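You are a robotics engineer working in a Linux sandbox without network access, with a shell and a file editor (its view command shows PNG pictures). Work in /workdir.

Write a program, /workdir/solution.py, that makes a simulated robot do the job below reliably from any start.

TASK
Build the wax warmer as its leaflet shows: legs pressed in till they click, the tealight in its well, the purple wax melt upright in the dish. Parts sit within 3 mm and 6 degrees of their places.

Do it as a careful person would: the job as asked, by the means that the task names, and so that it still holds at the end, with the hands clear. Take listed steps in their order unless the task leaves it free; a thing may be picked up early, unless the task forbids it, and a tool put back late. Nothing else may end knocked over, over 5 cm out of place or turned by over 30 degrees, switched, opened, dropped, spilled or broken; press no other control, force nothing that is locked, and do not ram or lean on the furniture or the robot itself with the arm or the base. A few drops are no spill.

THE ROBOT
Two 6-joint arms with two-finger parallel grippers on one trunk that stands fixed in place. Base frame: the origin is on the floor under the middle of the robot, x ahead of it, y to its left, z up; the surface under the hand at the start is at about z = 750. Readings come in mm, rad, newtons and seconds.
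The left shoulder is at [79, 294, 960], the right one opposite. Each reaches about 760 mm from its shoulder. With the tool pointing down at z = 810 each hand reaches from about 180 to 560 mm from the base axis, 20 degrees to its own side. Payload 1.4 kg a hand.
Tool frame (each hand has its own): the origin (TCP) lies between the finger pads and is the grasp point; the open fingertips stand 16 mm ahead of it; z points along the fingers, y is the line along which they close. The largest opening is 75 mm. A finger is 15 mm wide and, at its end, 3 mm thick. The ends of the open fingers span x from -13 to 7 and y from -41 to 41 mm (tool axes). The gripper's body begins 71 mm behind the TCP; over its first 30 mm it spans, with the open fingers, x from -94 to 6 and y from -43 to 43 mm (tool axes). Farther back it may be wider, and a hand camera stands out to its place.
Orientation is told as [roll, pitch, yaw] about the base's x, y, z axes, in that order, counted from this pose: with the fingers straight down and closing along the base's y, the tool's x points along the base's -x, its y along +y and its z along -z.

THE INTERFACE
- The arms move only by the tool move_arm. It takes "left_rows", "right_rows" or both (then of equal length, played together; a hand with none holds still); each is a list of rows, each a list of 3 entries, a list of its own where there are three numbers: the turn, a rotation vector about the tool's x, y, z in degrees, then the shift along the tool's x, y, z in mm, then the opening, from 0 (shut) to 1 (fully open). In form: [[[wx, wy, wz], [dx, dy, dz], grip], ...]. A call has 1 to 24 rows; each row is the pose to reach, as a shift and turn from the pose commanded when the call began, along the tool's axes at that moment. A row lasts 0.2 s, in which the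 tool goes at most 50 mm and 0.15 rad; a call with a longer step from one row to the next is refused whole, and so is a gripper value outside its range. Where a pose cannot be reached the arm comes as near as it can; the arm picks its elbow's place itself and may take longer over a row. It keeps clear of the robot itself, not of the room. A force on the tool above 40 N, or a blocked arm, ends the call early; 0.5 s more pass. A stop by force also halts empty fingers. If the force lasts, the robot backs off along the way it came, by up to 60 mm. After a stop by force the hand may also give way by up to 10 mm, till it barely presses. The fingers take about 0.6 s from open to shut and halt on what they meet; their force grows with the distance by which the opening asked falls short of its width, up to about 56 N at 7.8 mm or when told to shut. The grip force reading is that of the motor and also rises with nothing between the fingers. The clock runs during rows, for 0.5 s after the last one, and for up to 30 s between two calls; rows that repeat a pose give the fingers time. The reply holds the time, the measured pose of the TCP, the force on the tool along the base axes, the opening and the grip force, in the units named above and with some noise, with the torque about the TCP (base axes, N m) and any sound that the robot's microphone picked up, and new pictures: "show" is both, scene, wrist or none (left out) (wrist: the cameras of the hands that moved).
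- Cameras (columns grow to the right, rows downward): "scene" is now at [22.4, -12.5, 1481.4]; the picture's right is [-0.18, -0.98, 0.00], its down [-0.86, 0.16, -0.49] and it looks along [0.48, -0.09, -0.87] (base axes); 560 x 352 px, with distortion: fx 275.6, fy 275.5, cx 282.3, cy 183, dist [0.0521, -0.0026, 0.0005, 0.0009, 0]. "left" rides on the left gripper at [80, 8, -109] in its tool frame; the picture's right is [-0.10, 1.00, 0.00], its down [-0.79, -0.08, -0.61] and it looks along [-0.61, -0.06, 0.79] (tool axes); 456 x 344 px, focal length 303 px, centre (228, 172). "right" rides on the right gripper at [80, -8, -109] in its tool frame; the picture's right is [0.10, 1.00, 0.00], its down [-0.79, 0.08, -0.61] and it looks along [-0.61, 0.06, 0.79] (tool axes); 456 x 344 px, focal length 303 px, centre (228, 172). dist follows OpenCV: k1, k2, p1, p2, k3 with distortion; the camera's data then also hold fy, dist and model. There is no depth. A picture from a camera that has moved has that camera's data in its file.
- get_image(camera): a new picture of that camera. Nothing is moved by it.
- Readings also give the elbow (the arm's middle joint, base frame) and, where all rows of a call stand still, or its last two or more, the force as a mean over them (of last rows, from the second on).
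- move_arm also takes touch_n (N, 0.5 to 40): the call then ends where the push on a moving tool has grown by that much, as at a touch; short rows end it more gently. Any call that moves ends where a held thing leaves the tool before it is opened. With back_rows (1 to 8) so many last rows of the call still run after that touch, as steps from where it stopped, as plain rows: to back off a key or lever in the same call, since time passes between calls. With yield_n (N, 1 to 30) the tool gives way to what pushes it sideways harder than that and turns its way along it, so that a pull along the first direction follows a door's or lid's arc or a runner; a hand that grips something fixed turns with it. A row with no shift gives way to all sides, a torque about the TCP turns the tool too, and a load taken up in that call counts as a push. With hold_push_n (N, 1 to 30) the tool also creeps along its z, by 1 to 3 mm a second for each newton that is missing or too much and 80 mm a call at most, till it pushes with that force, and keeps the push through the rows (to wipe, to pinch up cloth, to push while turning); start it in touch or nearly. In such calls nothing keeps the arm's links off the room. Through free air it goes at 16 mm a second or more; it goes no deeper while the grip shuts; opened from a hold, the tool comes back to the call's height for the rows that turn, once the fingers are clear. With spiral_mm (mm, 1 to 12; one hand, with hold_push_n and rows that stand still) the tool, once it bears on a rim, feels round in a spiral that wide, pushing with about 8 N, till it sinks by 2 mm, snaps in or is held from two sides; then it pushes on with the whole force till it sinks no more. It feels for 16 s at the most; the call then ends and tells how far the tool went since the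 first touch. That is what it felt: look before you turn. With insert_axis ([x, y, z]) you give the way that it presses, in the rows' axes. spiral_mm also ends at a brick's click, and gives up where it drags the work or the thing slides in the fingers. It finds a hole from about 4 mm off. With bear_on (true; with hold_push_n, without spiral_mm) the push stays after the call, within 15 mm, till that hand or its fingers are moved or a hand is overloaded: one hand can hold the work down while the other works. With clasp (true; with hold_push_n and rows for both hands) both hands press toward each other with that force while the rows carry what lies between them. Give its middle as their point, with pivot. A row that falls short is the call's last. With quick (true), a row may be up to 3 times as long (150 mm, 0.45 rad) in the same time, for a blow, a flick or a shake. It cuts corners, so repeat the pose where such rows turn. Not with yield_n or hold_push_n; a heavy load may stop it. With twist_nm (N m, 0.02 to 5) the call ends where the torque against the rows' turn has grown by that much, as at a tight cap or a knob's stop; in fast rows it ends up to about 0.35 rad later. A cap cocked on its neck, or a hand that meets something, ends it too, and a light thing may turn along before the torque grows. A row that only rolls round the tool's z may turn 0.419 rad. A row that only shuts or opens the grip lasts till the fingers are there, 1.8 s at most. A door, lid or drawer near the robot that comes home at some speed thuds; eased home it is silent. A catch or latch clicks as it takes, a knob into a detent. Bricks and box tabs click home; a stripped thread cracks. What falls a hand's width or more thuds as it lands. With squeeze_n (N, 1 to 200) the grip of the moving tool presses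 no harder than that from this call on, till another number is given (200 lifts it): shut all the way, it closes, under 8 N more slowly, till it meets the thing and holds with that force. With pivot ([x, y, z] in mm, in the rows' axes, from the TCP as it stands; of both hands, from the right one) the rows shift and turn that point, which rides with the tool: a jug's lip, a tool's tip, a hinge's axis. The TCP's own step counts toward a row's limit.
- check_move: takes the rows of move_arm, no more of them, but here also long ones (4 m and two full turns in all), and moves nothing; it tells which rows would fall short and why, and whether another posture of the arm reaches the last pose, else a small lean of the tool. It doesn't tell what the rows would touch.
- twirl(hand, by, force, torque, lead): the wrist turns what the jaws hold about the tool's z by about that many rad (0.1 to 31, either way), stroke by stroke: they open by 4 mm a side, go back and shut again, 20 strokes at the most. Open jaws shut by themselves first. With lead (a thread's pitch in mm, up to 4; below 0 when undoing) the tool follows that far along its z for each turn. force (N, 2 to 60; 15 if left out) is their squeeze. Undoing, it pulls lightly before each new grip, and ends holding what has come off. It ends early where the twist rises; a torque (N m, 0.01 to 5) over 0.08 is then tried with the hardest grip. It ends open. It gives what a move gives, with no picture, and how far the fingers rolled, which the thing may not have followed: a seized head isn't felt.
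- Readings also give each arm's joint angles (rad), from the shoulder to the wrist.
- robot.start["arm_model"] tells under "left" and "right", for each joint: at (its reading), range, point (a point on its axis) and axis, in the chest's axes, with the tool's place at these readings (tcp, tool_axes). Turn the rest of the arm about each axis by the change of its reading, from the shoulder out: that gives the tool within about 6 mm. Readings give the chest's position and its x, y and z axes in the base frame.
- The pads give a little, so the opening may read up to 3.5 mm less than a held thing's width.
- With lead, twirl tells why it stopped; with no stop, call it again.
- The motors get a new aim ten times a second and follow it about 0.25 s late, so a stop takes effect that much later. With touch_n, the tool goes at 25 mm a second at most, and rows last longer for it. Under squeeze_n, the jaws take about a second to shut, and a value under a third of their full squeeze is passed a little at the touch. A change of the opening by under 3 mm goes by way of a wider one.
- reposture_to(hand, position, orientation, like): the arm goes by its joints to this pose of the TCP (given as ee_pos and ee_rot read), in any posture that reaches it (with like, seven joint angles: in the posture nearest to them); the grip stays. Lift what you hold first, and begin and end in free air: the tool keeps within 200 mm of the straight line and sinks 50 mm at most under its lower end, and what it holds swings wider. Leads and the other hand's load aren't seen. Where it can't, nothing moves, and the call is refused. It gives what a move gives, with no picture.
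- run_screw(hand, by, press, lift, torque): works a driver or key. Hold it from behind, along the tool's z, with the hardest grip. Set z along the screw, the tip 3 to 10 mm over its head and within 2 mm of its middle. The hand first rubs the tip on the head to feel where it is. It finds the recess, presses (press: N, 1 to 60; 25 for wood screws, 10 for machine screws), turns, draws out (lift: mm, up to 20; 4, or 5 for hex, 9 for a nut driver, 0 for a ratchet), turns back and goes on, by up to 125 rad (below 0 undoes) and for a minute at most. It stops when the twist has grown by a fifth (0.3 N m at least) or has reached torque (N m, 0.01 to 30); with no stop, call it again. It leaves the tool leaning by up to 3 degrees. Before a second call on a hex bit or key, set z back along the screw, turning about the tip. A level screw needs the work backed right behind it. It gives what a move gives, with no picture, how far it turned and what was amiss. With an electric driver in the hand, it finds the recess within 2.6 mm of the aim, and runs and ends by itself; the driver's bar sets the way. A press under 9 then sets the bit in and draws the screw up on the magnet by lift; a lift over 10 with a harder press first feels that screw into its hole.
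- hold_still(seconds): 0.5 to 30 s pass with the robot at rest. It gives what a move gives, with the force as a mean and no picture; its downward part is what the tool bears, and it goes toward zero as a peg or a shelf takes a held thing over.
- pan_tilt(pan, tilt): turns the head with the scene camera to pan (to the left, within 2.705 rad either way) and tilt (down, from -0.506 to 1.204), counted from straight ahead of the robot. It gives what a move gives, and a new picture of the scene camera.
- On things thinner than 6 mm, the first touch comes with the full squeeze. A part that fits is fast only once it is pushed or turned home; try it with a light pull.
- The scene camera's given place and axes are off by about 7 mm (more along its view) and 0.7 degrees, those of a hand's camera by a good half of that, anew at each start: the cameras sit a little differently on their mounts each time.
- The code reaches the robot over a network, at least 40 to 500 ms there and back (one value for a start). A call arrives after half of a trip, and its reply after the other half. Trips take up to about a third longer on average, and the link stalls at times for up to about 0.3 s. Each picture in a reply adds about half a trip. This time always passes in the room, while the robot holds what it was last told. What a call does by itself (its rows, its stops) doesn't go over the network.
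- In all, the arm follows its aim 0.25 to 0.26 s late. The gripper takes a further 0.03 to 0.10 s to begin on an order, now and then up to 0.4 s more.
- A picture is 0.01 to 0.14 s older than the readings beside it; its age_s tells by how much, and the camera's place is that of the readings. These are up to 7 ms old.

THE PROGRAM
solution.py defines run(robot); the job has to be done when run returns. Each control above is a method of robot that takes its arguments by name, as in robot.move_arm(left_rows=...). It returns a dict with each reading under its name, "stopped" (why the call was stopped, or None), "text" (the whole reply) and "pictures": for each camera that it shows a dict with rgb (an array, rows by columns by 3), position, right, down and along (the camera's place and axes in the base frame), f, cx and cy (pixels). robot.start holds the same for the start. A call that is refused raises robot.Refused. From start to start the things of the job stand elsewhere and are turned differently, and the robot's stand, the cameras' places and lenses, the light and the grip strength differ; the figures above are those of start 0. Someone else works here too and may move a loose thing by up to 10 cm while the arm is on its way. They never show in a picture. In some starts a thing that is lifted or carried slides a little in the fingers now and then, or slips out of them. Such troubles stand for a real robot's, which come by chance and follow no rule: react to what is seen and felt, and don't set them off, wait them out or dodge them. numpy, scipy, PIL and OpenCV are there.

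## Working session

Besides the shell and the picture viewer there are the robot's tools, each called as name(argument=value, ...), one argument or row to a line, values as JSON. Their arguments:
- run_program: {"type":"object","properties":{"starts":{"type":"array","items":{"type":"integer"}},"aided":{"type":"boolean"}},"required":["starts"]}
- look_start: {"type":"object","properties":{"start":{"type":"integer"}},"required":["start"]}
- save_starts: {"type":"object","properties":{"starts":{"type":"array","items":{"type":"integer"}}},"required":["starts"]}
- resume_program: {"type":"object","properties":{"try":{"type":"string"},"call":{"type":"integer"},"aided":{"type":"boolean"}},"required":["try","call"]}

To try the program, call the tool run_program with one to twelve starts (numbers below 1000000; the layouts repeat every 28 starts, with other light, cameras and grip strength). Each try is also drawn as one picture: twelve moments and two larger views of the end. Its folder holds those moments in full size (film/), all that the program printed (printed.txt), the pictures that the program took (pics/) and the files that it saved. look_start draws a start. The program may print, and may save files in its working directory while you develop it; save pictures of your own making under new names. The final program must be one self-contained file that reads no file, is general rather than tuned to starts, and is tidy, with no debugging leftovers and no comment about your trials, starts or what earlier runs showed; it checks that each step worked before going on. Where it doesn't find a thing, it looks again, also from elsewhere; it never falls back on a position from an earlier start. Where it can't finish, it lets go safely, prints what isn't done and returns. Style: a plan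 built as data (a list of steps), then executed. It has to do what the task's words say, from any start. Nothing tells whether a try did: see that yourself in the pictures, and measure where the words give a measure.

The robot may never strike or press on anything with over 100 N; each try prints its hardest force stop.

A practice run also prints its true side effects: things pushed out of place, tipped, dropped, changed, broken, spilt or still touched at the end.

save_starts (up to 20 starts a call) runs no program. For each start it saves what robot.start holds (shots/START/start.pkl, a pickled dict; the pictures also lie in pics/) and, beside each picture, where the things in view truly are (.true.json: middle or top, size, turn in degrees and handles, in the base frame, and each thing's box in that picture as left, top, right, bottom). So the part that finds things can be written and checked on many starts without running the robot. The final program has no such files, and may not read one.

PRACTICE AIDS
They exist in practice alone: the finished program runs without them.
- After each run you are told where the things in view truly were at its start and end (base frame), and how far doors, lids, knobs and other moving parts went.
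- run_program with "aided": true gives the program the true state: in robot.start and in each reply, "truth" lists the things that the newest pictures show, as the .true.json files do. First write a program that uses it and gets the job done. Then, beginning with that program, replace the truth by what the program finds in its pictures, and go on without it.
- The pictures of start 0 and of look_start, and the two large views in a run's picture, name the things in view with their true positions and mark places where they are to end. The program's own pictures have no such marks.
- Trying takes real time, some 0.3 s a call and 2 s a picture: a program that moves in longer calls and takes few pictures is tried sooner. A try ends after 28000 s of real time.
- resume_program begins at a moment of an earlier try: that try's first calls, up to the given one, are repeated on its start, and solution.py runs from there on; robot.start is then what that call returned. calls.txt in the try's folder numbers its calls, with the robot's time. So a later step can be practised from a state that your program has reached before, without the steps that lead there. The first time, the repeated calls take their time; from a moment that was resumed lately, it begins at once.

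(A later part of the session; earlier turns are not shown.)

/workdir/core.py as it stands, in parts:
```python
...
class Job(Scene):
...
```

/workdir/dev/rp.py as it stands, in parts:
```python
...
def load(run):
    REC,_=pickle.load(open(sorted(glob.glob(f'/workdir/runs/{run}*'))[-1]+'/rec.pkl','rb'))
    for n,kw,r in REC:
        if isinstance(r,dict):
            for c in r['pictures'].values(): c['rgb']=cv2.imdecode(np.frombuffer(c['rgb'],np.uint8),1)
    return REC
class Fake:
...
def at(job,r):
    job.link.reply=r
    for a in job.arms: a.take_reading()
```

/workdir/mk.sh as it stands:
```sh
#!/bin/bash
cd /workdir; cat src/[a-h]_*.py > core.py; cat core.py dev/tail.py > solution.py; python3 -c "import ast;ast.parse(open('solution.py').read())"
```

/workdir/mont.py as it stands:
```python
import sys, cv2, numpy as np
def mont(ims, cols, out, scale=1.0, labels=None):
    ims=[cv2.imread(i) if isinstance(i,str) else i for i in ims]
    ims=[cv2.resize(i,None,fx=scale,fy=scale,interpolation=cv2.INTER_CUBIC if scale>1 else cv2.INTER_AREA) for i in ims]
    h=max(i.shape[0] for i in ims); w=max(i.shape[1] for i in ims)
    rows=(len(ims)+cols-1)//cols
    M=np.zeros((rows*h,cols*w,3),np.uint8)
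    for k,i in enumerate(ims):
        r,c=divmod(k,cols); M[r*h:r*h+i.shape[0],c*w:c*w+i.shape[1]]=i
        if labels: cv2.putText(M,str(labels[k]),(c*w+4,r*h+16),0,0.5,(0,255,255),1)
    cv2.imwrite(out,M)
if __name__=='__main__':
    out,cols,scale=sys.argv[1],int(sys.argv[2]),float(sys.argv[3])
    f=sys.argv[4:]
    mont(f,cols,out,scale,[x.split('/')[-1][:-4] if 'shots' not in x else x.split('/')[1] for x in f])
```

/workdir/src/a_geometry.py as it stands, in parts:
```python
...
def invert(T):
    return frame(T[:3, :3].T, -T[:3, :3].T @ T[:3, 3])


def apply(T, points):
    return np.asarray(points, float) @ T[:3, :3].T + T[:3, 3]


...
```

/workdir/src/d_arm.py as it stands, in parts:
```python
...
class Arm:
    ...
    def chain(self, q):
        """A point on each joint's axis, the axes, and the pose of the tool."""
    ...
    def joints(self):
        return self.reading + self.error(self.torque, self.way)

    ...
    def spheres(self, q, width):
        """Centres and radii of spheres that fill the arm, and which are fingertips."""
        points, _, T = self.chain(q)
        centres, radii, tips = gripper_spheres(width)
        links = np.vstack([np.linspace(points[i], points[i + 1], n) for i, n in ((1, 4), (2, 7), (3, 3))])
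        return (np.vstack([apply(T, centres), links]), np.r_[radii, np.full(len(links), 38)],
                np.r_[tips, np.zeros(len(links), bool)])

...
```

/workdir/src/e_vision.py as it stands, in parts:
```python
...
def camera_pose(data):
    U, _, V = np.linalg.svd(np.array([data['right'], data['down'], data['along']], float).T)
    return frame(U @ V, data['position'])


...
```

```bash
cd /workdir; cat src/h_job.py; cat ed.py dbg.sh show.py; ls dev runs | head -150
```

```text
# ---------------------------------------------------------------- the job

# The part goes to `seat` in the support's axes (in the room's, with no support), sinking `depth` from where it
# could first touch, and is pushed there with `push` newtons; one that `clicks` is then pressed home.
Step = namedtuple('Step', 'name part support seat depth push clicks', defaults=[False])

PRESSES = (9, 12, 17, 23, 30)
ATTEMPTS = 7


def seat_at(x, y, z):
    return frame(position=(x, y, z))


class Job(Scene):
    def __init__(self, robot):
        super().__init__(robot)
        self.mounted, self.tried = [], []

    def plan(self):
        return [Step('tealight in its well', self.tealight, self.base, seat_at(0, 0, 17), 5, 3),
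                Step('first leg pressed in', None, self.base, None, 11, 6, True),
                Step('second leg pressed in', None, self.base, None, 11, 6, True),
                Step('third leg pressed in', None, self.base, None, 11, 6, True),
                Step('ring on the legs', self.ring, self.base, seat_at(0, 0, 97), 12, 2),
                Step('dish in the ring', self.dish, self.ring, seat_at(0, 0, -6), 14, 1.5),
                Step('melt in the dish', self.melt, self.dish, seat_at(0, 0, 5), 3, 0)]

    def complete(self, step):
        """Fill in which leg goes next and into which hole: the nearest leg into the farthest free hole."""
        if step.part is not None:
            return step
        away = lambda T: np.linalg.norm(T[:2, 3])
        leg = min((leg for leg in self.legs if leg not in self.mounted),
                  key=lambda leg: (leg.known and leg.parent is self.block, away(leg.pose())))
        holes = self.vacant(self.base, [seat_at(*hole, 11) for hole in HOLES], leg)
        return step._replace(part=leg, seat=max(holes, key=lambda hole: away(self.base.pose() @ hole)))

    def vacant(self, support, holes, leg):
        taken = [other.relative() for other in self.legs if other is not leg and other.parent is support]
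        return [hole for hole in holes if all(np.linalg.norm((T - hole)[:2, 3]) > 20 for T in taken)]

    def seat_pose(self, step):
        T = step.seat if step.support is None else step.support.pose() @ step.seat
        if step.support in (self.ring, self.dish):
            T[:2, 3] = (T[:2, 3] + self.base.pose()[:2, 3]) / 2
        return T

    def offset(self, step):
        return (step.part.pose() - self.seat_pose(step))[:3, 3]

    def entered(self, step):
        """Whether a leg is far enough in its hole to stick there."""
        offset = self.offset(step)
        return step.clicks and offset[2] < step.depth - 2.5 and np.linalg.norm(offset[:2]) < 3 and self.upright(step)

    def upright(self, step):
        return tilt_of(invert(self.seat_pose(step)) @ step.part.pose()) < 5 * DEG

    def seated(self, step):
        place = step.part.pose()[:3, 3]
        off_axis = max(np.linalg.norm((place - thing.pose()[:3, 3])[:2]) for thing in (step.support, self.base))
        return off_axis < 2.3 and abs(self.offset(step)[2]) < 2.3 and self.upright(step)

    # choosing a grasp

    def stops(self, part):
        """Places to put a part down and take it anew: its block, or free spots on the table."""
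        stops, shape, spots = [], part.shape, []
        if shape is LEG:
            stops += [Step('leg put back', part, self.block, slot, 11, 2) for slot in self.vacant(self.block, SLOTS, part)]
        grid = self.corner() + list(product(range(-330, -150, 20), range(0, 640, 20), [10]))
        free = np.min([thing.distance(grid) for thing in self.things() if thing is not part], 0)
        free -= 0.1 * abs(grid[:, 0] - 330)
        for i in np.argsort(-free):
            if free[i] > max(shape.radius, shape.height / 2) + 12 and len(spots) < 4:
                if all(np.linalg.norm(grid[i] - spot) > 110 for spot in spots):
                    spots.append(grid[i])
        for spot, (tilt, height) in product(spots, shape.rests[:2]):
            for heading in np.arange(0, 360 if tilt else 1, 30) * DEG:
                seat = shape.lying(heading, tilt, np.r_[spot[:2], TABLE + height])
                stops.append(Step(f'{shape.name} put down', part, None, seat, 4, 1))
        return stops

    def grasp_costs(self, part, T, holds, width=None):
        """The cost of each hold with each arm for a part at T; the spins that come to the same are pooled."""
        slack = 0.5 if tilt_of(T) < 0.1 else 5.0
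        width = width or opening_for(part.shape, T)
        costs = np.array([self.room(arm).hold_costs(part, T @ holds, width, slack) for arm in self.arms])
        return costs.reshape(2, len(holds), 3 if part.shape.keyed else len(SPINS), -1)

    def carry_costs(self, step, arm):
        """The cost of bringing the held part to a seat, for each spin of it."""
        spins = SPINS[::12] if step.part.shape.keyed and step.support else SPINS
        hands = self.seat_pose(step) @ spins @ invert(step.part.relative())
        return self.room(arm).hold_costs(step.part, hands, arm.width + 8, 3.0), hands

    def next_move(self, step):
        """The arm and hold for the part, and where it goes with them: to its seat, or to a stop on the way."""
        part, (holds, pitches) = step.part, hold_poses(step.part.shape.grip)
        carrier = part.parent if isinstance(part.parent, Arm) else None
        if carrier and (self.entered(step) or self.carry_costs(step, carrier)[0].min() < np.inf):
            return carrier, None, step
        seat, usable = self.seat_pose(step), (pitches >= -65) & (pitches <= 10)
        goal = self.grasp_costs(part, seat, holds * usable[:, None, None, None], part.shape.grip.width + 8).min(2)
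        goal += (0.7 * abs(pitches + 24) + 1.5 * np.maximum(-pitches - 35, 0) + 0.5 * holds[:, 0, 2, 3])[:, None]
        picks = None if carrier else self.grasp_costs(part, part.pose(), holds)
        if carrier or np.isinf(picks.min(2) + goal).all():
            stops = self.stops(part)
            costs = np.array([goal] + [self.grasp_costs(part, self.seat_pose(stop), holds).min(2) for stop in stops])
            flat = costs.reshape(len(costs), -1)
            links, left = (flat[:, None] + flat).min(2) + 100, np.r_[0, np.full(len(stops), np.inf)]
            for _ in range(3):
                left = np.minimum(left, (links + left).min(1))
            if carrier:
                totals = [self.carry_costs(stop, carrier)[0].min() + min(more, 1e4) for stop, more in zip(stops, left[1:])]
                if min(totals, default=np.inf) == np.inf:
                    raise Mishap(f'cannot put the {part.shape.name} down')
                return carrier, None, stops[np.argmin(totals)]
            best = ((flat + picks.min(2).ravel()).min(1) + left).argmin()
            step, goal = ([step] + stops)[best], costs[best] + left[best]
        totals = (picks + goal[:, :, None]).reshape(2, *holds.shape[:2])
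        if totals.min() == np.inf:
            raise Mishap(f'no hand can bring the {part.shape.name} to its place')
        turns = (part.pose() @ holds)[..., :3, :3]
        for old, side, R in self.tried:
            totals[side] += 15 * (old is part) * ((turns * R).sum((-1, -2)) > 2.9)
        side, kind, spin = np.unravel_index(totals.argmin(), totals.shape)
        self.tried.append((part, side, turns[kind, spin]))
        return self.arms[side], holds[kind, spin], step

    # taking a part

    def pick(self, part, arm, hold):
        grip, planned = part.shape.grip, part.pose()
        opening = opening_for(part.shape, planned)
        tip_gap = self.room(arm).grip_gaps(arm.reach(planned @ hold), opening, part)[1]
        hand = lambda gap: raised(part.pose() @ hold, gap + max(0.7 - tip_gap, 0))

        def check():
            if self.look([arm], [part])[1] or np.linalg.norm((part.pose() - planned)[:3, 3]) > 15:
                self.disturb(part)
                part.lost = True
                raise Mishap(f'the {part.shape.name} is not where it was')

        arm.set_opening(opening)
        self.travel(arm, above(arm, hand(0), 85))
        in_view = np.interp(np.pi - tilt_of(hand(0)), np.array([25, 35, 55]) * DEG, (85, 62, 45))
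        if in_view < 80:
            arm.feel(arm.line(hand(in_view)), 20.0)
        check()
        arm.feel(arm.line(hand(33)), 20.0)
        check()
        arm.settle(hand(20), ANCHOR, 1.0)
        check()
        arm.follow(arm.line(hand(0)), 6.0)
        check()
        arm.set_opening(0, squeeze_n=grip.squeeze)
        self.disturb(part)
        if not grip.width - 6 < arm.width < grip.width + 3:
            part.lost = True
            raise Mishap(f'the fingers missed the {part.shape.name}')
        self.take_hold(arm, part)

    def take_hold(self, arm, part):
        """The part now rides with the hand, centred and squared by the fingers."""
        T, offset = invert(arm.pose()) @ part.pose(), part.shape.grip.offset
        along = apply(invert(T), ANCHOR)[2] * UP
        R = rotation(np.cross(T[:3, 2], unit(T[:3, 2] * [1, 0, 1]))) @ T[:3, :3]
        point = apply(T, along)
        point[1] = np.sign(point[1]) * offset
        part.put(arm, frame(R, point - R @ along), np.zeros(6))
        askew = 0.03 if offset else 0.008
        part.loosen([askew, 0.025, askew, 1.2, 0.5, 1.2], arm.pose())
        arm.held = part
        self.belief.fade(arm.drift, 0.8, DRIFT)

    def check_hold(self, arm, *others, watched=False):
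        """See that the part is still in the fingers, and how."""
        part = arm.held
        if arm.holds():
            part.loosen([0.002, 0.01, 0.003, 0.5, 0.05, 0.6], arm.pose())
            self.expect([arm, self.other(arm)][:1 + watched], *others, part)
        if not arm.holds():
            raise Mishap(f'the {part.shape.name} slipped out of the fingers')

    # placing a part

    def place(self, step, arm):
        anchors = [] if step.support is None else [self.block if step.support is self.block else self.base]
        if not self.entered(step):
            self.carry(step, arm)
        watched = bool(anchors) and self.watch(step, arm)
        check = lambda: self.check_hold(arm, *anchors, watched=watched)
        check()
        for _ in range(5):
            if not self.entered(step):
                arm.feel(arm.line(self.hand_pose(step, step.depth + 10)), 12.0)
                for _ in range(3):
                    arm.settle(self.hand_pose(step, step.depth + 3), step.part.relative()[:3, 3])
                    check()
                    if np.linalg.norm(self.offset(step)[:2]) < (0.8 if anchors else 8):
                        break
            if self.sink(step, arm) and step.clicks:
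                self.mounted.append(step.part)
                return self.release(arm, step.support)
            check()
            if not step.clicks and self.offset(step)[2] < (max(step.depth / 2, 3) if anchors else 6):
                return self.release(arm, step.support)
        raise Mishap(f'the {step.part.shape.name} does not go into its place')

    def carry(self, step, arm):
        if self.room(arm).clearance(arm.joints(), arm.width) < 20:
            arm.fly(arm.line(raised(arm.pose(), 32)), 12.0)
        costs, hands = self.carry_costs(step, arm)
        if costs.min() == np.inf:
            raise Mishap(f'cannot bring the {step.part.shape.name} to its place as it is held')
        self.travel(arm, above(arm, hands[costs.argmin()], step.depth + 40))
        self.check_hold(arm)
        arm.feel(arm.line(self.hand_pose(step, step.depth + 20)), 12.0)

    def hand_pose(self, step, gap):
        """The pose of the hand that holds the part squarely over its seat."""
        seat = self.seat_pose(step)
        spin = yaw_of(invert(seat) @ step.part.pose())
        if step.part.shape.keyed and step.support:
            spin -= wrap(spin, 120 * DEG)
        return raised(seat @ frame(rz(spin)) @ invert(step.part.relative()), gap)

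    def watch(self, step, arm):
        """Bring the free hand's camera to where it sees the seat from the side."""
        watcher, seat, height = self.other(arm), self.seat_pose(step), step.part.shape.height
        target = apply(seat, 12 * UP)
        turn = wrap(heading_of(arm.pose()) - watcher.sign * 75 * DEG - watcher.heading_to(target))
        must_see = apply(seat, [(0, 0, z) for z in (height if height < 30 else 14, 28, 40)])
        return self.face(watcher, target, turn, -20, 245, must_see)

    def sink(self, step, arm):
        """Lower the part straight into its seat, push it, and ease off. Tells whether it clicked."""
        level, foot = raised(arm.pose(), -self.offset(step)[2]), step.part.relative()[:3, 3]
        short = lambda: max(self.offset(step)[2], 0)
        clicks = self.link.clicks
        if not self.entered(step):
            arm.follow(arm.line(raised(level, step.depth - 5 if step.clicks else -1)), 3.0)
        arm.press(raised(level, max(short() - 3, -1)), foot, step.push)
        for force in PRESSES if step.clicks else ():
            if self.link.clicks > clicks or (force > 9 and short() > step.depth - 2):
                break
            arm.press(raised(level, max(short() - 2, 0)), foot, force)
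        arm.press(raised(level, short() - 1), foot, 0)
        return self.link.clicks > clicks

    def release(self, arm, support):
        part, arm.held = arm.held, None
        part.attach(support)
        arm.set_opening(min(part.shape.grip.width + (5 if part is self.melt else 14), FULL_OPENING))
        top = part.middle()[2] + part.shape.height / 2
        arm.fly(arm.line(raised(arm.pose(), 14)), 6.0)
        self.rise(arm, max(top + 40 - arm.pose()[2, 3], 15))

    def verify(self, step, arm):
        """Look at the part now that it is let go."""
        part = step.part
        if part in self.mounted:
            return part.put(step.support, step.seat, [0.01, 0.01, 0, 0.3, 0.3, 0.3])
        part.loosen([0.03, 0.03, 0.03, 1.0, 1.0, 1.0])
        if step.support in (self.ring, self.dish):
            step.support.loosen([0, 0, 0, 0.8, 0.8, 0])
        if self.look([arm, self.other(arm)], [part])[1]:
            part.lost = True
            raise Mishap(f'cannot see the {part.shape.name} where it was put')

    def accept(self, step):
        """The part sits in its place; there it lies flat."""
        T = invert(step.support.pose()) @ step.part.pose()
        step.part.put(step.support, frame(rz(yaw_of(T)), (*T[:2, 3], step.seat[2, 3])), [0.003, 0.003, 0.01, 0.5, 0.5, 0.3])
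        self.mounted.append(step.part)

    # the whole

    def mount(self, step):
        self.survey([self.base])
        self.inspect(self.base)
        step = self.complete(step)
        part = step.part
        if not part.known:
            homes = [(self.block, slot) for slot in self.vacant(self.block, SLOTS, part)] if part.shape is LEG else []
            homes += [(self.rest, seat_at(0, 0, 14))] * (part is self.ring) + [(step.support, step.seat)]
            self.find(part, homes)
        for _ in range(5):
            if part in self.mounted:
                return
            if not isinstance(part.parent, Arm):
                if not step.clicks and self.seated(step):
                    return self.accept(step)
                self.park()
                self.inspect(part)
            arm, hold, move = self.next_move(step)
            if hold is not None:
                self.pick(part, arm, hold)
            self.place(move, arm)
            self.verify(move, arm)
        raise Mishap(f'the {part.shape.name} does not sit in its place')

    def prepare(self):
        self.survey(self.untouched)
        self.calibrate()

    def back_off(self):
        """Take the hands straight up from whatever they were at; a leg that sticks in the base stays there."""
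        for arm in self.arms:
            part = arm.held
            if part and not arm.holds():
                part.attach(None)
                part.lost, arm.held = True, None
            elif part and part.shape is LEG and self.base.distance(apply(part.pose(), 2 * UP)) < 0:
                self.release(arm, self.base)
            if arm.grip == 0 and not arm.held:
                arm.set_opening(min(arm.width + 14, FULL_OPENING))
            if self.room(arm).clearance(arm.joints(), arm.width) < 25 or arm.pose()[2, 3] < TABLE + 150:
                self.rise(arm, 70)

    def persist(self, action, *arguments):
        """Try something until it works; the last mishap is passed on."""
        for attempt in range(ATTEMPTS):
            try:
                if attempt:
                    self.back_off()
                return action(*arguments)
            except Mishap as mishap:
                if attempt == ATTEMPTS - 1:
                    raise
                print(f'{mishap}; trying again')

    def withdraw(self):
        """Put down whatever is held, and take the hands away."""
        for arm in self.arms:
            if arm.held:
                stops = self.stops(arm.held)
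                self.place(min(stops, key=lambda stop: self.carry_costs(stop, arm)[0].min()), arm)
        self.park()

    def build(self):
        steps = self.plan()
        try:
            for arm in self.arms:
                Picture(self.link.robot.start['pictures'][arm.side], arm.camera, []).fit(arm)
            self.persist(self.prepare)
            for step in steps:
                self.persist(self.mount, step)
        except Mishap as mishap:
            print(f'giving up: {mishap}')
            print('not done: ' + '; '.join(step.name for step in steps[len(self.mounted):]))
        try:
            self.back_off()
            self.persist(self.withdraw)
        except Mishap as mishap:
            print(f'the hands are not clear: {mishap}')


def run(robot):
    Job(robot).build()
def sub(f,a,b):
    import glob
    f=glob.glob(f'/workdir/src/{f}_*.py')[0] if len(f)==1 else '/workdir/'+f
    s=open(f).read(); assert s.count(a)==1,(f,a,s.count(a)); open(f,'w').write(s.replace(a,b))
def span(f,a,b,new):
    """replace from the start of a up to the start of b"""
    import glob
    f=glob.glob(f'/workdir/src/{f}_*.py')[0] if len(f)==1 else '/workdir/'+f
    s=open(f).read(); assert s.count(a)==1,(f,a,s.count(a)); i=s.index(a); j=s.index(b,i+len(a)) if b else len(s)
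    open(f,'w').write(s[:i]+new+s[j:])
#!/bin/bash
# dbg.sh run [from-pattern] : compact log
f=$(ls -d /workdir/runs/$1* | tail -1)/dbg.txt
grep -v "^  File\|^    [a-z~^_]*[ =(]\|^    *[~^]\|\['taken'\]" $f | sed -n "/${2:-.}/,\$p" | sed 's/  */ /g' | cut -c1-${3:-170}
# usage: show.py run scale cols n1 n2 ... [raw]   draws the fitted points on recorded pictures
import sys,pickle,glob,cv2,numpy as np
from mont import mont
run=sorted(glob.glob(f'/workdir/runs/{sys.argv[1]}*'))[-1]; k=float(sys.argv[2]); cols=int(sys.argv[3])
REC,NOTES=pickle.load(open(run+'/rec.pkl','rb')); ims=[]; raw='raw' in sys.argv; lab=[]
for a in sys.argv[4:]:
    if a=='raw': continue
    n,*crop=a.split(':'); n=int(n); r=REC[n][2]; c=list(r['pictures'].values())[0]
    im=cv2.imdecode(np.frombuffer(c['rgb'],np.uint8),1)[...,::-1].copy()
    if 'dist' in c:
        K=np.array([[c['f'],0,c['cx']],[0,c['fy'],c['cy']],[0,0,1]]); im=cv2.undistort(im,K,np.array(c['dist']))
    im=cv2.resize(im,None,fx=k,fy=k,interpolation=cv2.INTER_CUBIC)
    for m,name,marks in NOTES:
        if m==n and not raw:
            for px,good,ok in marks:
                for p,g in zip(px,good): cv2.circle(im,tuple((p*k).astype(int)),1,((0,255,0) if g else (0,0,255)) if ok else (255,0,255),-1)
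    if crop: x0,y0,x1,y1=[int(int(v)*k) for v in crop[0].split(',')]; im=im[y0:y1,x0:x1]
    elif 'dist' not in c: im=im[:int(275*k)]
    ims.append(im); lab.append(n)
mont(ims,cols,'/workdir/v/a.png',1,lab)
dev:
ana.py
e1.py
e2.py
e3.py
e4.py
e5.py
e6.py
f1.py
f2.py
f3.py
f4.py
f5.py
f6.py
fit0.py
fits.pkl
fits2.pkl
g1.py
g2.py
g3.py
k0.py
kin.py
lib0.py
lib1.py
plans.py
r1.py
rp.py
slips.py
t1.py
tail.py
truth.py
x1.py
x1a.py

runs:
002_start1
004_start0
005_start0
005_start2
006_start0
006_start14
006_start2
006_start8
007_start14
008_start14
009_start0
010_start29
010_start31
010_start33
010_start34
010_start37
010_start39
010_start40
010_start44
010_start45
011_start0
012_start0
013_start0
014_start0
015_start0
016_start0
017_start0
018_start0
019_start1
019_start2
019_start4
019_start5
020_start1
020_start2
020_start4
020_start5
021_start4
021_start5
022_start10
022_start11
022_start12
022_start3
022_start6
022_start7
022_start8
022_start9
023_start6
024_start10
024_start11
024_start12
024_start13
024_start15
024_start17
024_start6
024_start7
```

```bash
cd /workdir; ls runs/024_start17 runs/024_start17/film; grep -n "leant" runs/024_start17/dbg.txt | cut -c1-400; cat runs/024_start17/printed.txt
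```

```text
runs/024_start17:
calls.txt
dbg.txt
film
film.png
pics
printed.txt
rec.pkl
solution.py

runs/024_start17/film:
00_0s.png
01_50s.png
02_89s.png
03_158s.png
04_232s.png
05_352s.png
06_473s.png
07_678s.png
08_780s.png
09_884s.png
10_1038s.png
11_1194s.png
158:  #158 l n16 p [525.9 102.7 998.8] F [-1  1  1] w 74.8 stopped in row 13 (left hand): the arm was blocked; the commanded pose is now the measured one ['the left forearm leant on something, up to 19 N']
178:  #173 l n16 p [526.2 100.7 985.6] F [-5  1  1] w 74.8  ['the left forearm leant on something, up to 23 N'] lag [  9 139  49  -2   6  -8]
179:  # 174 hold_still ['the left forearm leant on something, up to 22 N']
183:  #177 r n1 p [ 488.9 -125.9  844.5] F [3 2 0] w 10.8  ['the left forearm leant on something, up to 23 N']
184:  #178 r n4 p [ 485.5 -126.6  833.4] F [-2  0  0] w 10.8  ['the left forearm leant on something, up to 23 N']
185:  #179 r n5 p [ 490.5 -124.5  838.9] F [0 0 0] w 10.8  ['the left forearm leant on something, up to 23 N']
186:  #180 r n5 p [ 489.1 -126.6  834.8] F [1 1 0] w 10.8  ['the left forearm leant on something, up to 23 N']
187:  #181 r n6 p [ 488.2 -124.9  836.9] F [ 0  2 -1] w 10.8  ['the left forearm leant on something, up to 23 N']
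188:  # 182 hold_still ['the left forearm leant on something, up to 23 N']
192:  #185 r n5 p [ 489.3 -126.8  835.3] F [0 0 0] w 10.8  ['the left forearm leant on something, up to 23 N']
193:  # 186 hold_still ['the left forearm leant on something, up to 23 N']
197:  #189 r n4 p [ 489.3 -127.2  829.9] F [-2  0  1] w 10.8  ['the left forearm leant on something, up to 23 N']
198:  #190 r n3 p [ 489.  -126.2  826.5] F [1 1 6] w 10.8  ['the left forearm leant on something, up to 22 N'] lag [ -3  42  11 -12 -33  -8]
199:  #191 r n2 p [ 488.4 -125.6  823.5] F [0 0 8] w 10.8  ['the left forearm leant on something, up to 21 N'] lag [ -4  57  17 -14 -52  -4]
200:  #192 r n2 p [ 488.3 -125.3  820.6] F [ 1  1 13] w 10.8  ['the left forearm leant on something, up to 21 N', 'heard: snap'] lag [ -4  72  29 -23 -72  -7]
201:  #193 r n5 p [ 489.5 -127.4  822.9] F [-1 -1  0] w 10.8  ['the left forearm leant on something, up to 25 N']
203:  #194 r n2 p [ 489.7 -127.4  821.7] F [2 2 0] w 25.8  ['the left forearm leant on something, up to 25 N']
204:  #195 r n5 p [ 492.  -126.6  840.8] F [3 2 0] w 25.8  ['the left forearm leant on something, up to 25 N']
205:  #196 r n6 p [ 492.9 -128.3  895.1] F [ 0 -1  0] w 25.8  ['the left forearm leant on something, up to 24 N']
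207:  #197 l n18 p [522.  103.1 980.4] F [-3  1 -1] w 74.8 stopped in row 3 (left hand): the arm was blocked (forearm on something outside); the commanded pose is now the measured one ['the left forearm leant on something, up to 26 N']
the left arm was stopped in row 13 (left hand): the arm was blocked; the commanded pose is now the measured one; trying again
the right arm was stopped in row 7 (right hand): the held thing left the tool; the commanded pose is now the measured one; trying again
```

View /workdir/runs/024_start17/film/06_473s.png

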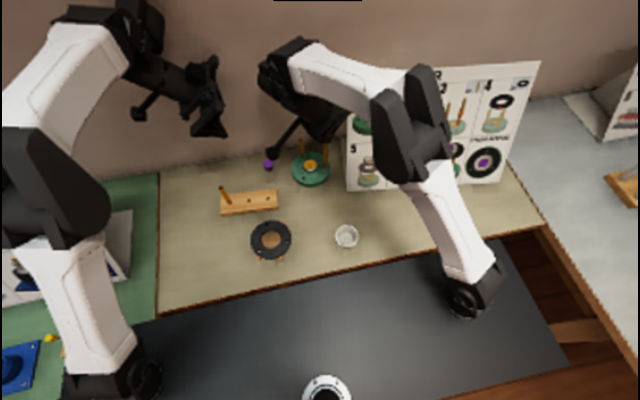

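```bash
cd /workdir; sed -n 150,180p runs/024_start17/dbg.txt | cut -c1-250; sed -n 205,216p runs/024_start17/dbg.txt | cut -c1-250; cat dev/rp.py; cat dev/truth.py; ls runs/024_start17/pics | head -20; cat mont.py
```

```text
  #150 r n5 p [428.6  87.2 847.7] F [ 0  0 -1] w 10.9  
  #151 r n24 p [481.4 -82.4 877.9] F [ 1  1 -1] w 10.9  
  #152 r n5 p [ 490.  -121.6  870.7] F [-1 -1 -2] w 10.9  
  pic #154 r leg(45 100 d1.5)
  = off [ 4.7  2.2 49.9] tilt 1.3 in hand [32.4  0.1 51.4] -39.2
  #155 r n3 p [ 485.5 -124.8  848.1] F [-2 -2 -2] w 10.8  
  #156 l n2 p [ 194.   522.8 1060.8] F [0 0 1] w 74.8  
  #157 l n24 p [ 500.4  278.8 1076.3] F [-2 -1 -1] w 74.8  
  #158 l n16 p [525.9 102.7 998.8] F [-1  1  1] w 74.8 stopped in row 13 (left hand): the arm was blocked; the commanded pose is now the measured one ['the left forearm leant on something, up to 19 N']
MISHAP the left arm was stopped in row 13 (left hand): the arm was blocked; the commanded pose is now the measured one
back_off cpu 101
  #159 r n8 p [ 486.8 -124.4  915. ] F [-2 -2 -1] w 10.8   lag [  0 -29  17 -17  11  -7]
survey cpu 101
  #160 l n19 p [ 311.1  231.5 1061.3] F [1 1 2] w 74.8   lag [ -4  -1  26 -19   4 -10]
  #161 l n16 p [ 188.9  523.  1061.1] F [ 0 -1 -2] w 74.8  
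  #162 r n24 p [ 286.  -162.9 1052.4] F [1 0 1] w 10.8  
  #163 r n3 p [ 272.3 -168.2 1052.1] F [1 1 1] w 10.8  
  #164 r n19 p [ 181.7 -518.  1055.7] F [ 0  1 -2] w 10.9  
  pic #165 s base(56 100 d0.0) leg b(14 93 d0.1) ring(48 100 d0.0) dish(39 100 d0.0) melt(15 100 d0.0)
GRASP held second leg pressed in [ 497.1 -117.8  760.8]
place cpu 104
  #166 r n24 p [ 311.5 -149.7 1042.5] F [-1 -1 -2] w 10.8  
  #167 r n22 p [ 488.6 -123.2  866.7] F [-3 -2 -2] w 10.8  
  pic #169 r leg(46 100 d2.0)
  = off [ 1.8  0.5 43.7] tilt 0.7 in hand [33.1  0.3 53.3] -38.5
  #170 r n2 p [ 487.1 -123.1  850.7] F [ 1  1 -1] w 10.8  
  #171 l n2 p [ 188.6  523.9 1061.2] F [ 0 -1  0] w 74.8  
  #172 l n24 p [ 496.6  277.2 1080.8] F [-3  0 -2] w 74.8  
  #173 l n16 p [526.2 100.7 985.6] F [-5  1  1] w 74.8  ['the left forearm leant on something, up to 23 N'] lag [  9 139  49  -2   6  -8]
  # 174 hold_still ['the left forearm leant on something, up to 22 N']
  pic #175 r base(43 98 d0.5) leg(45 100 d0.6)
  #196 r n6 p [ 492.9 -128.3  895.1] F [ 0 -1  0] w 25.8  ['the left forearm leant on something, up to 24 N']
survey cpu 118
  #197 l n18 p [522.  103.1 980.4] F [-3  1 -1] w 74.8 stopped in row 3 (left hand): the arm was blocked (forearm on something outside); the commanded pose is now the measured one ['the left forearm leant on something, up to 26 N']
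MISHAP the left arm was stopped in row 3 (left hand): the arm was blocked (forearm on something outside); the commanded pose is now the measured one
  #198 r n24 p [ 293.  -163.  1138.4] F [1 0 0] w 25.8  
  #199 r n5 p [ 279.2 -172.  1050.9] F [ 1 -1  0] w 25.8  
  #200 r n19 p [ 184.  -518.1 1054.6] F [0 0 1] w 25.8  
  #201 l n18 p [ 314.2  230.2 1049.3] F [0 1 0] w 74.8   lag [  8  -4 -10  28   5   3]
  #202 l n16 p [ 198.9  524.4 1054.1] F [ 0 -1  0] w 74.8   lag [ -3   5 -32  33  10  -6]
  pic #203 s base(41 98 d0.0) leg b(14 93 d0.1) ring(49 100 d0.0) dish(39 100 d0.0) melt(15 100 d0.0)
GRASP third leg pressed in left pitch 25 h 61 head -24 q [ 0.4  0.4  2.   0.3  1.6 -0.1] to [471.5 -51.6 760.8] cpu 144
pick cpu 144
# replay helpers
import sys,pickle,glob,cv2,numpy as np
sys.path.insert(0,'/workdir')
from core import *
np.set_printoptions(suppress=True,precision=2,linewidth=200)
def load(run):
    REC,_=pickle.load(open(sorted(glob.glob(f'/workdir/runs/{run}*'))[-1]+'/rec.pkl','rb'))
    for n,kw,r in REC:
        if isinstance(r,dict):
            for c in r['pictures'].values(): c['rgb']=cv2.imdecode(np.frombuffer(c['rgb'],np.uint8),1)
    return REC
class Fake:
    Refused=RuntimeError
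    def __init__(s,REC): s.start=REC[0][2]
def at(job,r):
    job.link.reply=r
    for a in job.arms: a.take_reading()
import json,glob
def layout(n):
    out=[]
    for f in sorted(glob.glob(f'/workdir/shots/{n%28}/pics/*.true.json')):
        d=json.load(open(f)); d=d if isinstance(d,list) else d.get('things',d)
        for t in d:
            if not any(o['name']==t['name'] and o['centre']==t['centre'] for o in out): out.append(t)
    return out
000_left.json
000_left.png
000_right.json
000_right.png
000_scene.json
000_scene.png
007_scene.json
007_scene.png
014_left.json
014_left.png
019_left.json
019_left.png
024_left.json
024_left.png
033_right.json
033_right.png
038_right.json
038_right.png
043_right.json
043_right.png
import sys, cv2, numpy as np
def mont(ims, cols, out, scale=1.0, labels=None):
    ims=[cv2.imread(i) if isinstance(i,str) else i for i in ims]
    ims=[cv2.resize(i,None,fx=scale,fy=scale,interpolation=cv2.INTER_CUBIC if scale>1 else cv2.INTER_AREA) for i in ims]
    h=max(i.shape[0] for i in ims); w=max(i.shape[1] for i in ims)
    rows=(len(ims)+cols-1)//cols
    M=np.zeros((rows*h,cols*w,3),np.uint8)
    for k,i in enumerate(ims):
        r,c=divmod(k,cols); M[r*h:r*h+i.shape[0],c*w:c*w+i.shape[1]]=i
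        if labels: cv2.putText(M,str(labels[k]),(c*w+4,r*h+16),0,0.5,(0,255,255),1)
    cv2.imwrite(out,M)
if __name__=='__main__':
    out,cols,scale=sys.argv[1],int(sys.argv[2]),float(sys.argv[3])
    f=sys.argv[4:]
    mont(f,cols,out,scale,[x.split('/')[-1][:-4] if 'shots' not in x else x.split('/')[1] for x in f])
```

View /workdir/runs/024_start17/film.png

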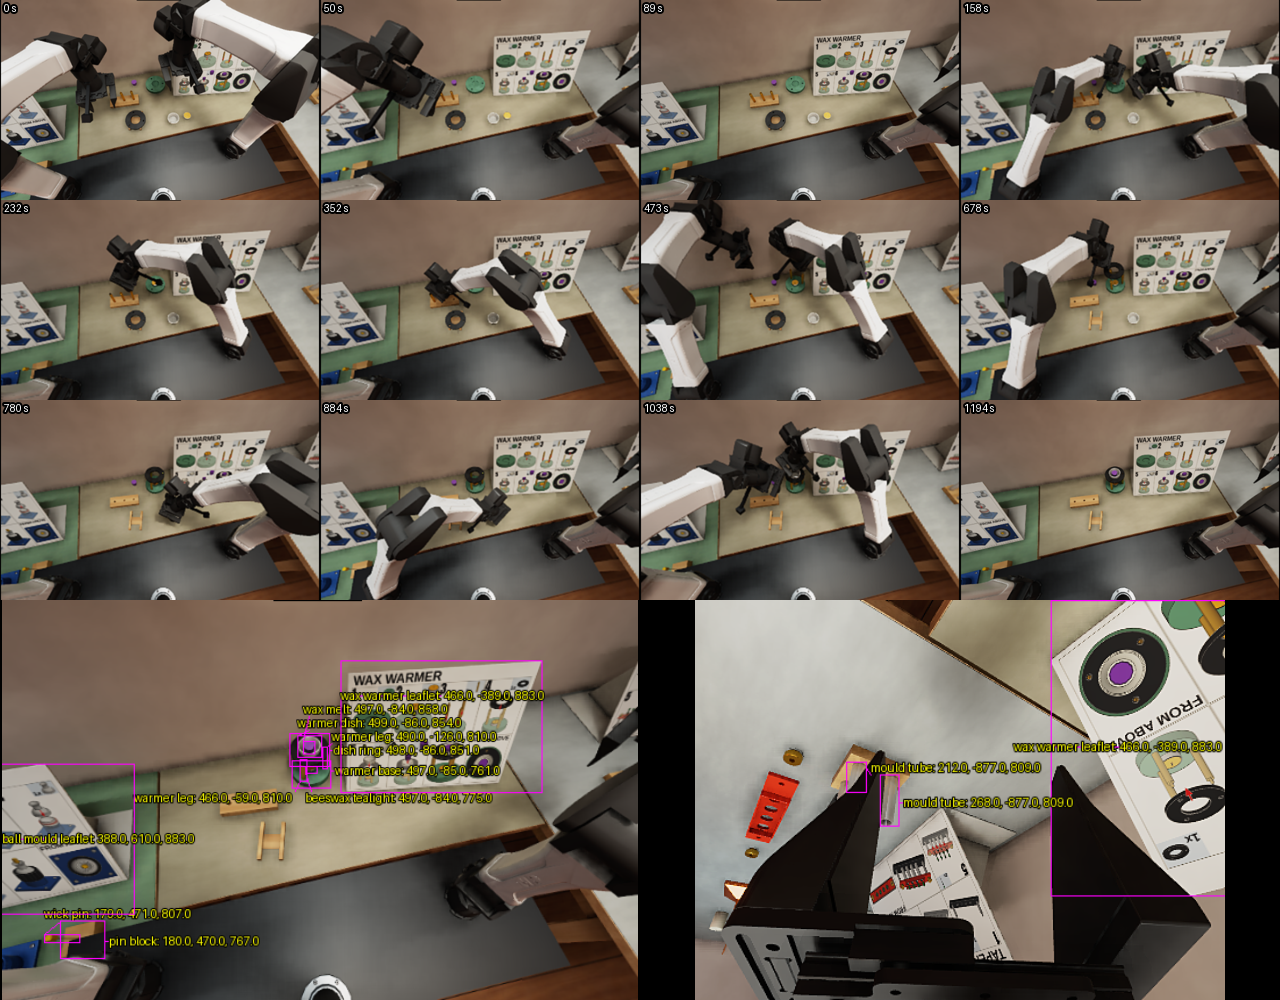

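```bash
cd /workdir; cat > solution.py <<'EOF'
import numpy as np
def run(robot):
    for pan, tilt in ((0.0, 0.3), (0.8, 0.3), (-0.8, 0.3)):
        robot.pan_tilt(pan=pan, tilt=tilt)
EOF
```

```text
(no output)
```

run_program(
  starts=[17,0,6],
  aided=true,
)

```text
start 17: the program ran to its end; ended at 6 s after 3 calls; force stops 0; side effects: none; picture: runs/025_start17/film.png
truly, at the start (base frame, mm): warmer base middle [497.0, -85.0, 761.0], turned 170.0 degrees; beeswax tealight middle [273.0, -203.0, 758.0], turned -155.0 degrees; dish ring middle [309.0, 57.0, 768.0], turned -84.0 degrees; warmer dish middle [272.0, -129.0, 763.0], turned -100.0 degrees; wax melt middle [535.0, 31.0, 762.0], turned -158.0 degrees; warmer leg middle [434.0, 148.0, 810.0], turned 85.0 degrees; warmer leg middle [429.0, 98.0, 810.0], turned 85.0 degrees; warmer leg middle [425.0, 48.0, 810.0], turned 85.0 degrees; ring rest middle [309.0, 57.0, 757.0], turned -104.0 degrees; leg block middle [429.0, 98.0, 761.0], turned -95.0 degrees; wax warmer leaflet middle [466.0, -389.0, 883.0], turned -99.0 degrees; pin block middle [180.0, 470.0, 767.0], turned -90.0 degrees
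truly, at the end (base frame, mm): warmer base middle [497.0, -85.0, 761.0], turned 170.0 degrees; beeswax tealight middle [273.0, -203.0, 758.0], turned -155.0 degrees; dish ring middle [309.0, 57.0, 768.0], turned -84.0 degrees; warmer dish middle [272.0, -129.0, 763.0], turned -100.0 degrees; wax melt middle [535.0, 31.0, 762.0], turned -158.0 degrees; warmer leg middle [434.0, 148.0, 810.0], turned 85.0 degrees; warmer leg middle [429.0, 98.0, 810.0], turned 85.0 degrees; warmer leg middle [425.0, 48.0, 810.0], turned 85.0 degrees; ring rest middle [309.0, 57.0, 757.0], turned -104.0 degrees; leg block middle [429.0, 98.0, 761.0], turned -95.0 degrees; wax warmer leaflet middle [466.0, -389.0, 883.0], turned -99.0 degrees

start 0: the program ran to its end; ended at 6 s after 3 calls; force stops 0; side effects: none; picture: runs/025_start0/film.png
truly, at the start (base frame, mm): warmer base middle [543.0, 8.0, 761.0], turned -145.0 degrees; beeswax tealight middle [374.0, -13.0, 758.0], turned 112.0 degrees; dish ring middle [370.0, 161.0, 768.0], turned -54.0 degrees; warmer dish middle [356.0, -364.0, 763.0], turned -20.0 degrees; wax melt middle [328.0, -123.0, 762.0], turned -17.0 degrees; warmer leg middle [520.0, 250.0, 810.0], turned 82.0 degrees; warmer leg middle [514.0, 201.0, 810.0], turned 82.0 degrees; warmer leg middle [507.0, 151.0, 810.0], turned 82.0 degrees; ring rest middle [370.0, 161.0, 757.0], turned -74.0 degrees; leg block middle [514.0, 201.0, 761.0], turned -98.0 degrees; wax warmer leaflet middle [523.0, -305.0, 883.0], turned -90.0 degrees
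truly, at the end (base frame, mm): warmer base middle [543.0, 8.0, 761.0], turned -145.0 degrees; beeswax tealight middle [374.0, -13.0, 758.0], turned 112.0 degrees; dish ring middle [370.0, 161.0, 768.0], turned -54.0 degrees; wax melt middle [328.0, -123.0, 762.0], turned -17.0 degrees; warmer leg middle [520.0, 250.0, 810.0], turned 82.0 degrees; warmer leg middle [514.0, 201.0, 810.0], turned 82.0 degrees; warmer leg middle [507.0, 151.0, 810.0], turned 82.0 degrees; ring rest middle [370.0, 161.0, 757.0], turned -74.0 degrees; leg block middle [514.0, 201.0, 761.0], turned -98.0 degrees; wax warmer leaflet middle [523.0, -305.0, 883.0], turned -90.0 degrees

start 6: the program ran to its end; ended at 6 s after 3 calls; force stops 0; side effects: none; picture: runs/025_start6/film.png
truly, at the start (base frame, mm): warmer base middle [432.0, -12.0, 761.0], turned 175.0 degrees; beeswax tealight middle [220.0, -301.0, 758.0], turned 103.0 degrees; dish ring middle [228.0, 161.0, 768.0], turned -59.0 degrees; warmer dish middle [224.0, -166.0, 763.0], turned -11.0 degrees; wax melt middle [365.0, 88.0, 762.0], turned 103.0 degrees; warmer leg middle [391.0, 255.0, 810.0], turned 88.0 degrees; warmer leg middle [390.0, 205.0, 810.0], turned 88.0 degrees; warmer leg middle [388.0, 155.0, 810.0], turned 88.0 degrees; leg block middle [390.0, 205.0, 761.0], turned -92.0 degrees; ring rest middle [228.0, 161.0, 757.0], turned -79.0 degrees; wax warmer leaflet middle [441.0, -306.0, 883.0], turned -88.0 degrees; wick pin middle [129.0, 571.0, 807.0], turned 90.0 degrees
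truly, at the end (base frame, mm): warmer base middle [432.0, -12.0, 761.0], turned 175.0 degrees; dish ring middle [228.0, 161.0, 768.0], turned -59.0 degrees; wax melt middle [365.0, 88.0, 762.0], turned 103.0 degrees; warmer leg middle [391.0, 255.0, 810.0], turned 88.0 degrees; warmer leg middle [390.0, 205.0, 810.0], turned 88.0 degrees; warmer leg middle [388.0, 155.0, 810.0], turned 88.0 degrees; leg block middle [390.0, 205.0, 761.0], turned -92.0 degrees; ring rest middle [228.0, 161.0, 757.0], turned -79.0 degrees; wax warmer leaflet middle [441.0, -306.0, 883.0], turned -88.0 degrees
```

```bash
cd /workdir; ls runs/025_start17/pics; python3 mont.py v/a.png 3 0.9 runs/025_start{17,0,6}/pics/00[123]_scene.png
```

```text
000_left.json
000_left.png
000_right.json
000_right.png
000_scene.json
000_scene.png
001_scene.json
001_scene.png
002_scene.json
002_scene.png
003_scene.json
003_scene.png
```

View /workdir/v/a.png

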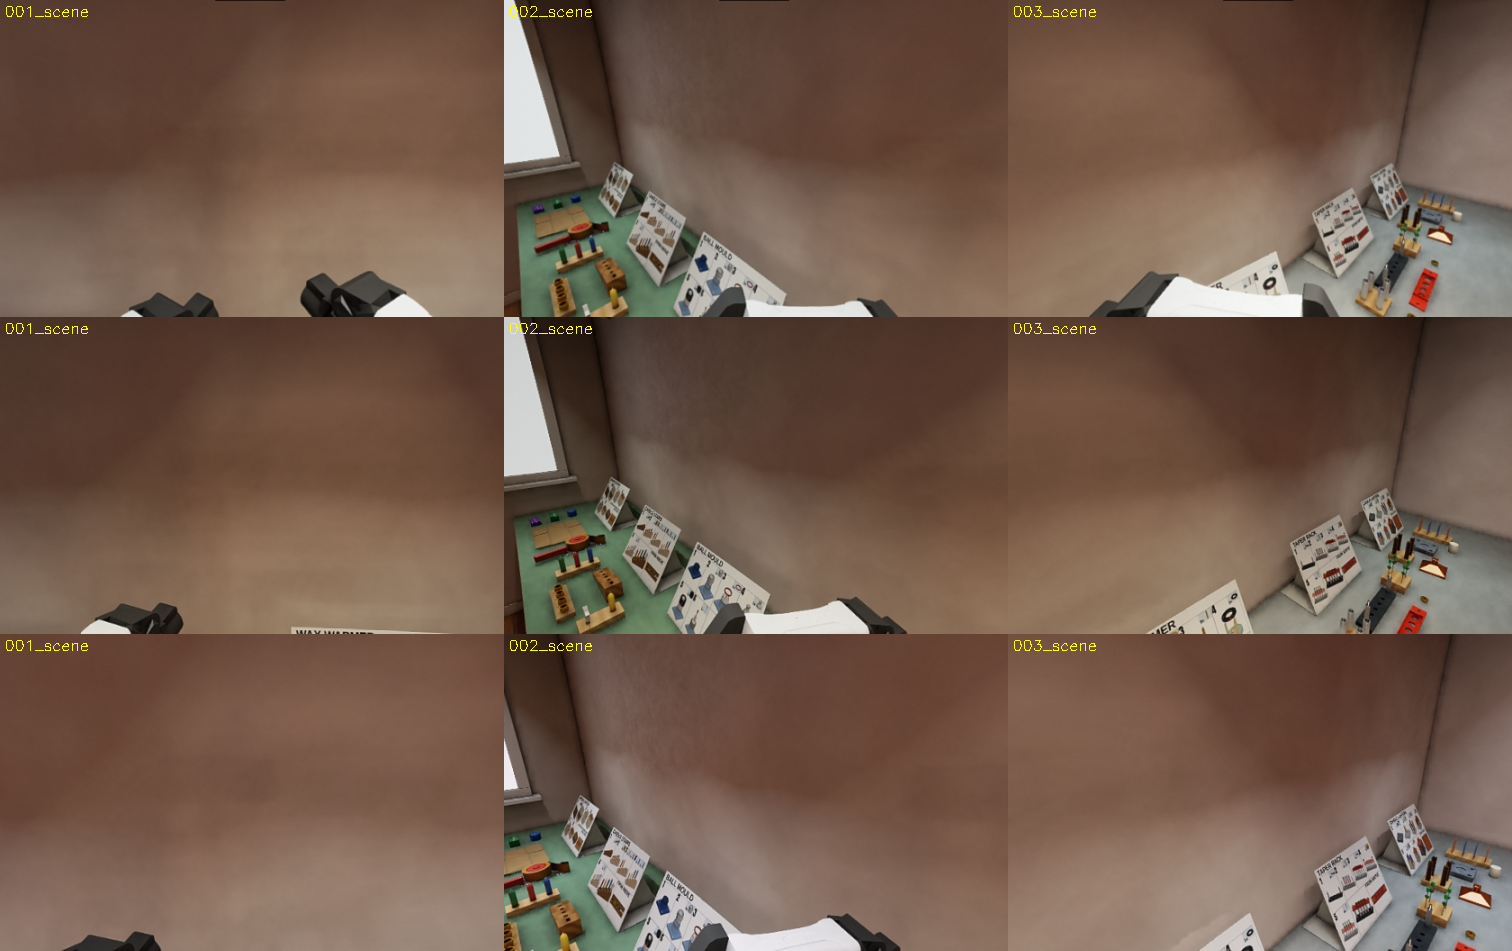

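```bash
cd /workdir; ./mk.sh; cat > dev/arm_overlay.py <<'EOF'
import sys; sys.path.insert(0,'/workdir/dev')
from rp import *
from mont import mont
REC=load('024_start17'); job=Job(Fake(REC))
def draw(im,K,cam,r,k):
    at(job,r)
    for a in job.arms:
        c,rad,_=a.spheres(a.joints(),a.width)
        X=apply(invert(cam),c); p=K[0]*X[:,:2]/X[:,2:]+K[1:]
        for pp,rr,z in zip(p,rad,X[:,2]):
            if rr>12: cv2.circle(im,tuple((pp*k).astype(int)),int(rr*K[0]/z*k),(0,255,0),1)
        pts=a.chain(a.joints())[0]; X=apply(invert(cam),pts); p=K[0]*X[:,:2]/X[:,2:]+K[1:]
        for pp in p: cv2.circle(im,tuple((pp*k).astype(int)),3,(0,0,255),-1)
        print(a.side,a.reading,pts[2:5])
    return im
c=REC[0][2]['pictures']['scene']; cam=camera_pose(c)
im=cv2.undistort(c['rgb'][...,::-1].copy(),np.array([[c['f'],0,c['cx']],[0,c['fy'],c['cy']],[0,0,1]]),np.array(c['dist']))
k=2.3
A=draw(cv2.resize(np.uint8(255*(im/255)**0.6),None,fx=k,fy=k,interpolation=cv2.INTER_CUBIC),np.array([c['f'],c['cx'],c['cy']]),cam,REC[0][2],k)
f=cv2.resize(cv2.imread('runs/024_start17/film/06_473s.png'),(560,352))
f=cv2.undistort(f,np.array([[c['f'],0,c['cx']],[0,c['fy'],c['cy']],[0,0,1]]),np.array(c['dist']))
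B=draw(cv2.resize(np.uint8(255*(f/255)**0.6),None,fx=k,fy=k,interpolation=cv2.INTER_CUBIC),np.array([c['f'],c['cx'],c['cy']]),cam,REC[186][2],k)
mont([A[:520],B[:520]],1,'v/a.png')
EOF
python3 dev/arm_overlay.py; grep -n "47[0-9]\." runs/024_start17/calls.txt | head
```

```text
left [0.5  0.2  1.64 1.31 1.58 0.5 ] [[ 124.63  265.02 1218.52]
 [ 346.33  145.03 1209.68]
 [ 345.65  145.39 1135.68]]
right [0.49 0.19 1.45 1.5  1.57 0.48] [[ 123.64 -266.4  1218.83]
 [ 343.78 -150.16 1259.46]
 [ 343.04 -150.55 1185.47]]
left [ 0.25  0.71  0.92  1.2   0.85 -1.34] [[ 248.72  251.93 1157.89]
 [ 489.86  190.52 1199.21]
 [ 510.71  185.21 1128.41]]
right [0.51 0.99 0.96 1.36 2.18 1.78] [[ 271.64 -180.78 1101.44]
 [ 488.71  -58.5  1061.99]
 [ 476.68  -65.27  989.29]]
196:196 471.9 s move_arm
197:197 473.3 s move_arm
```

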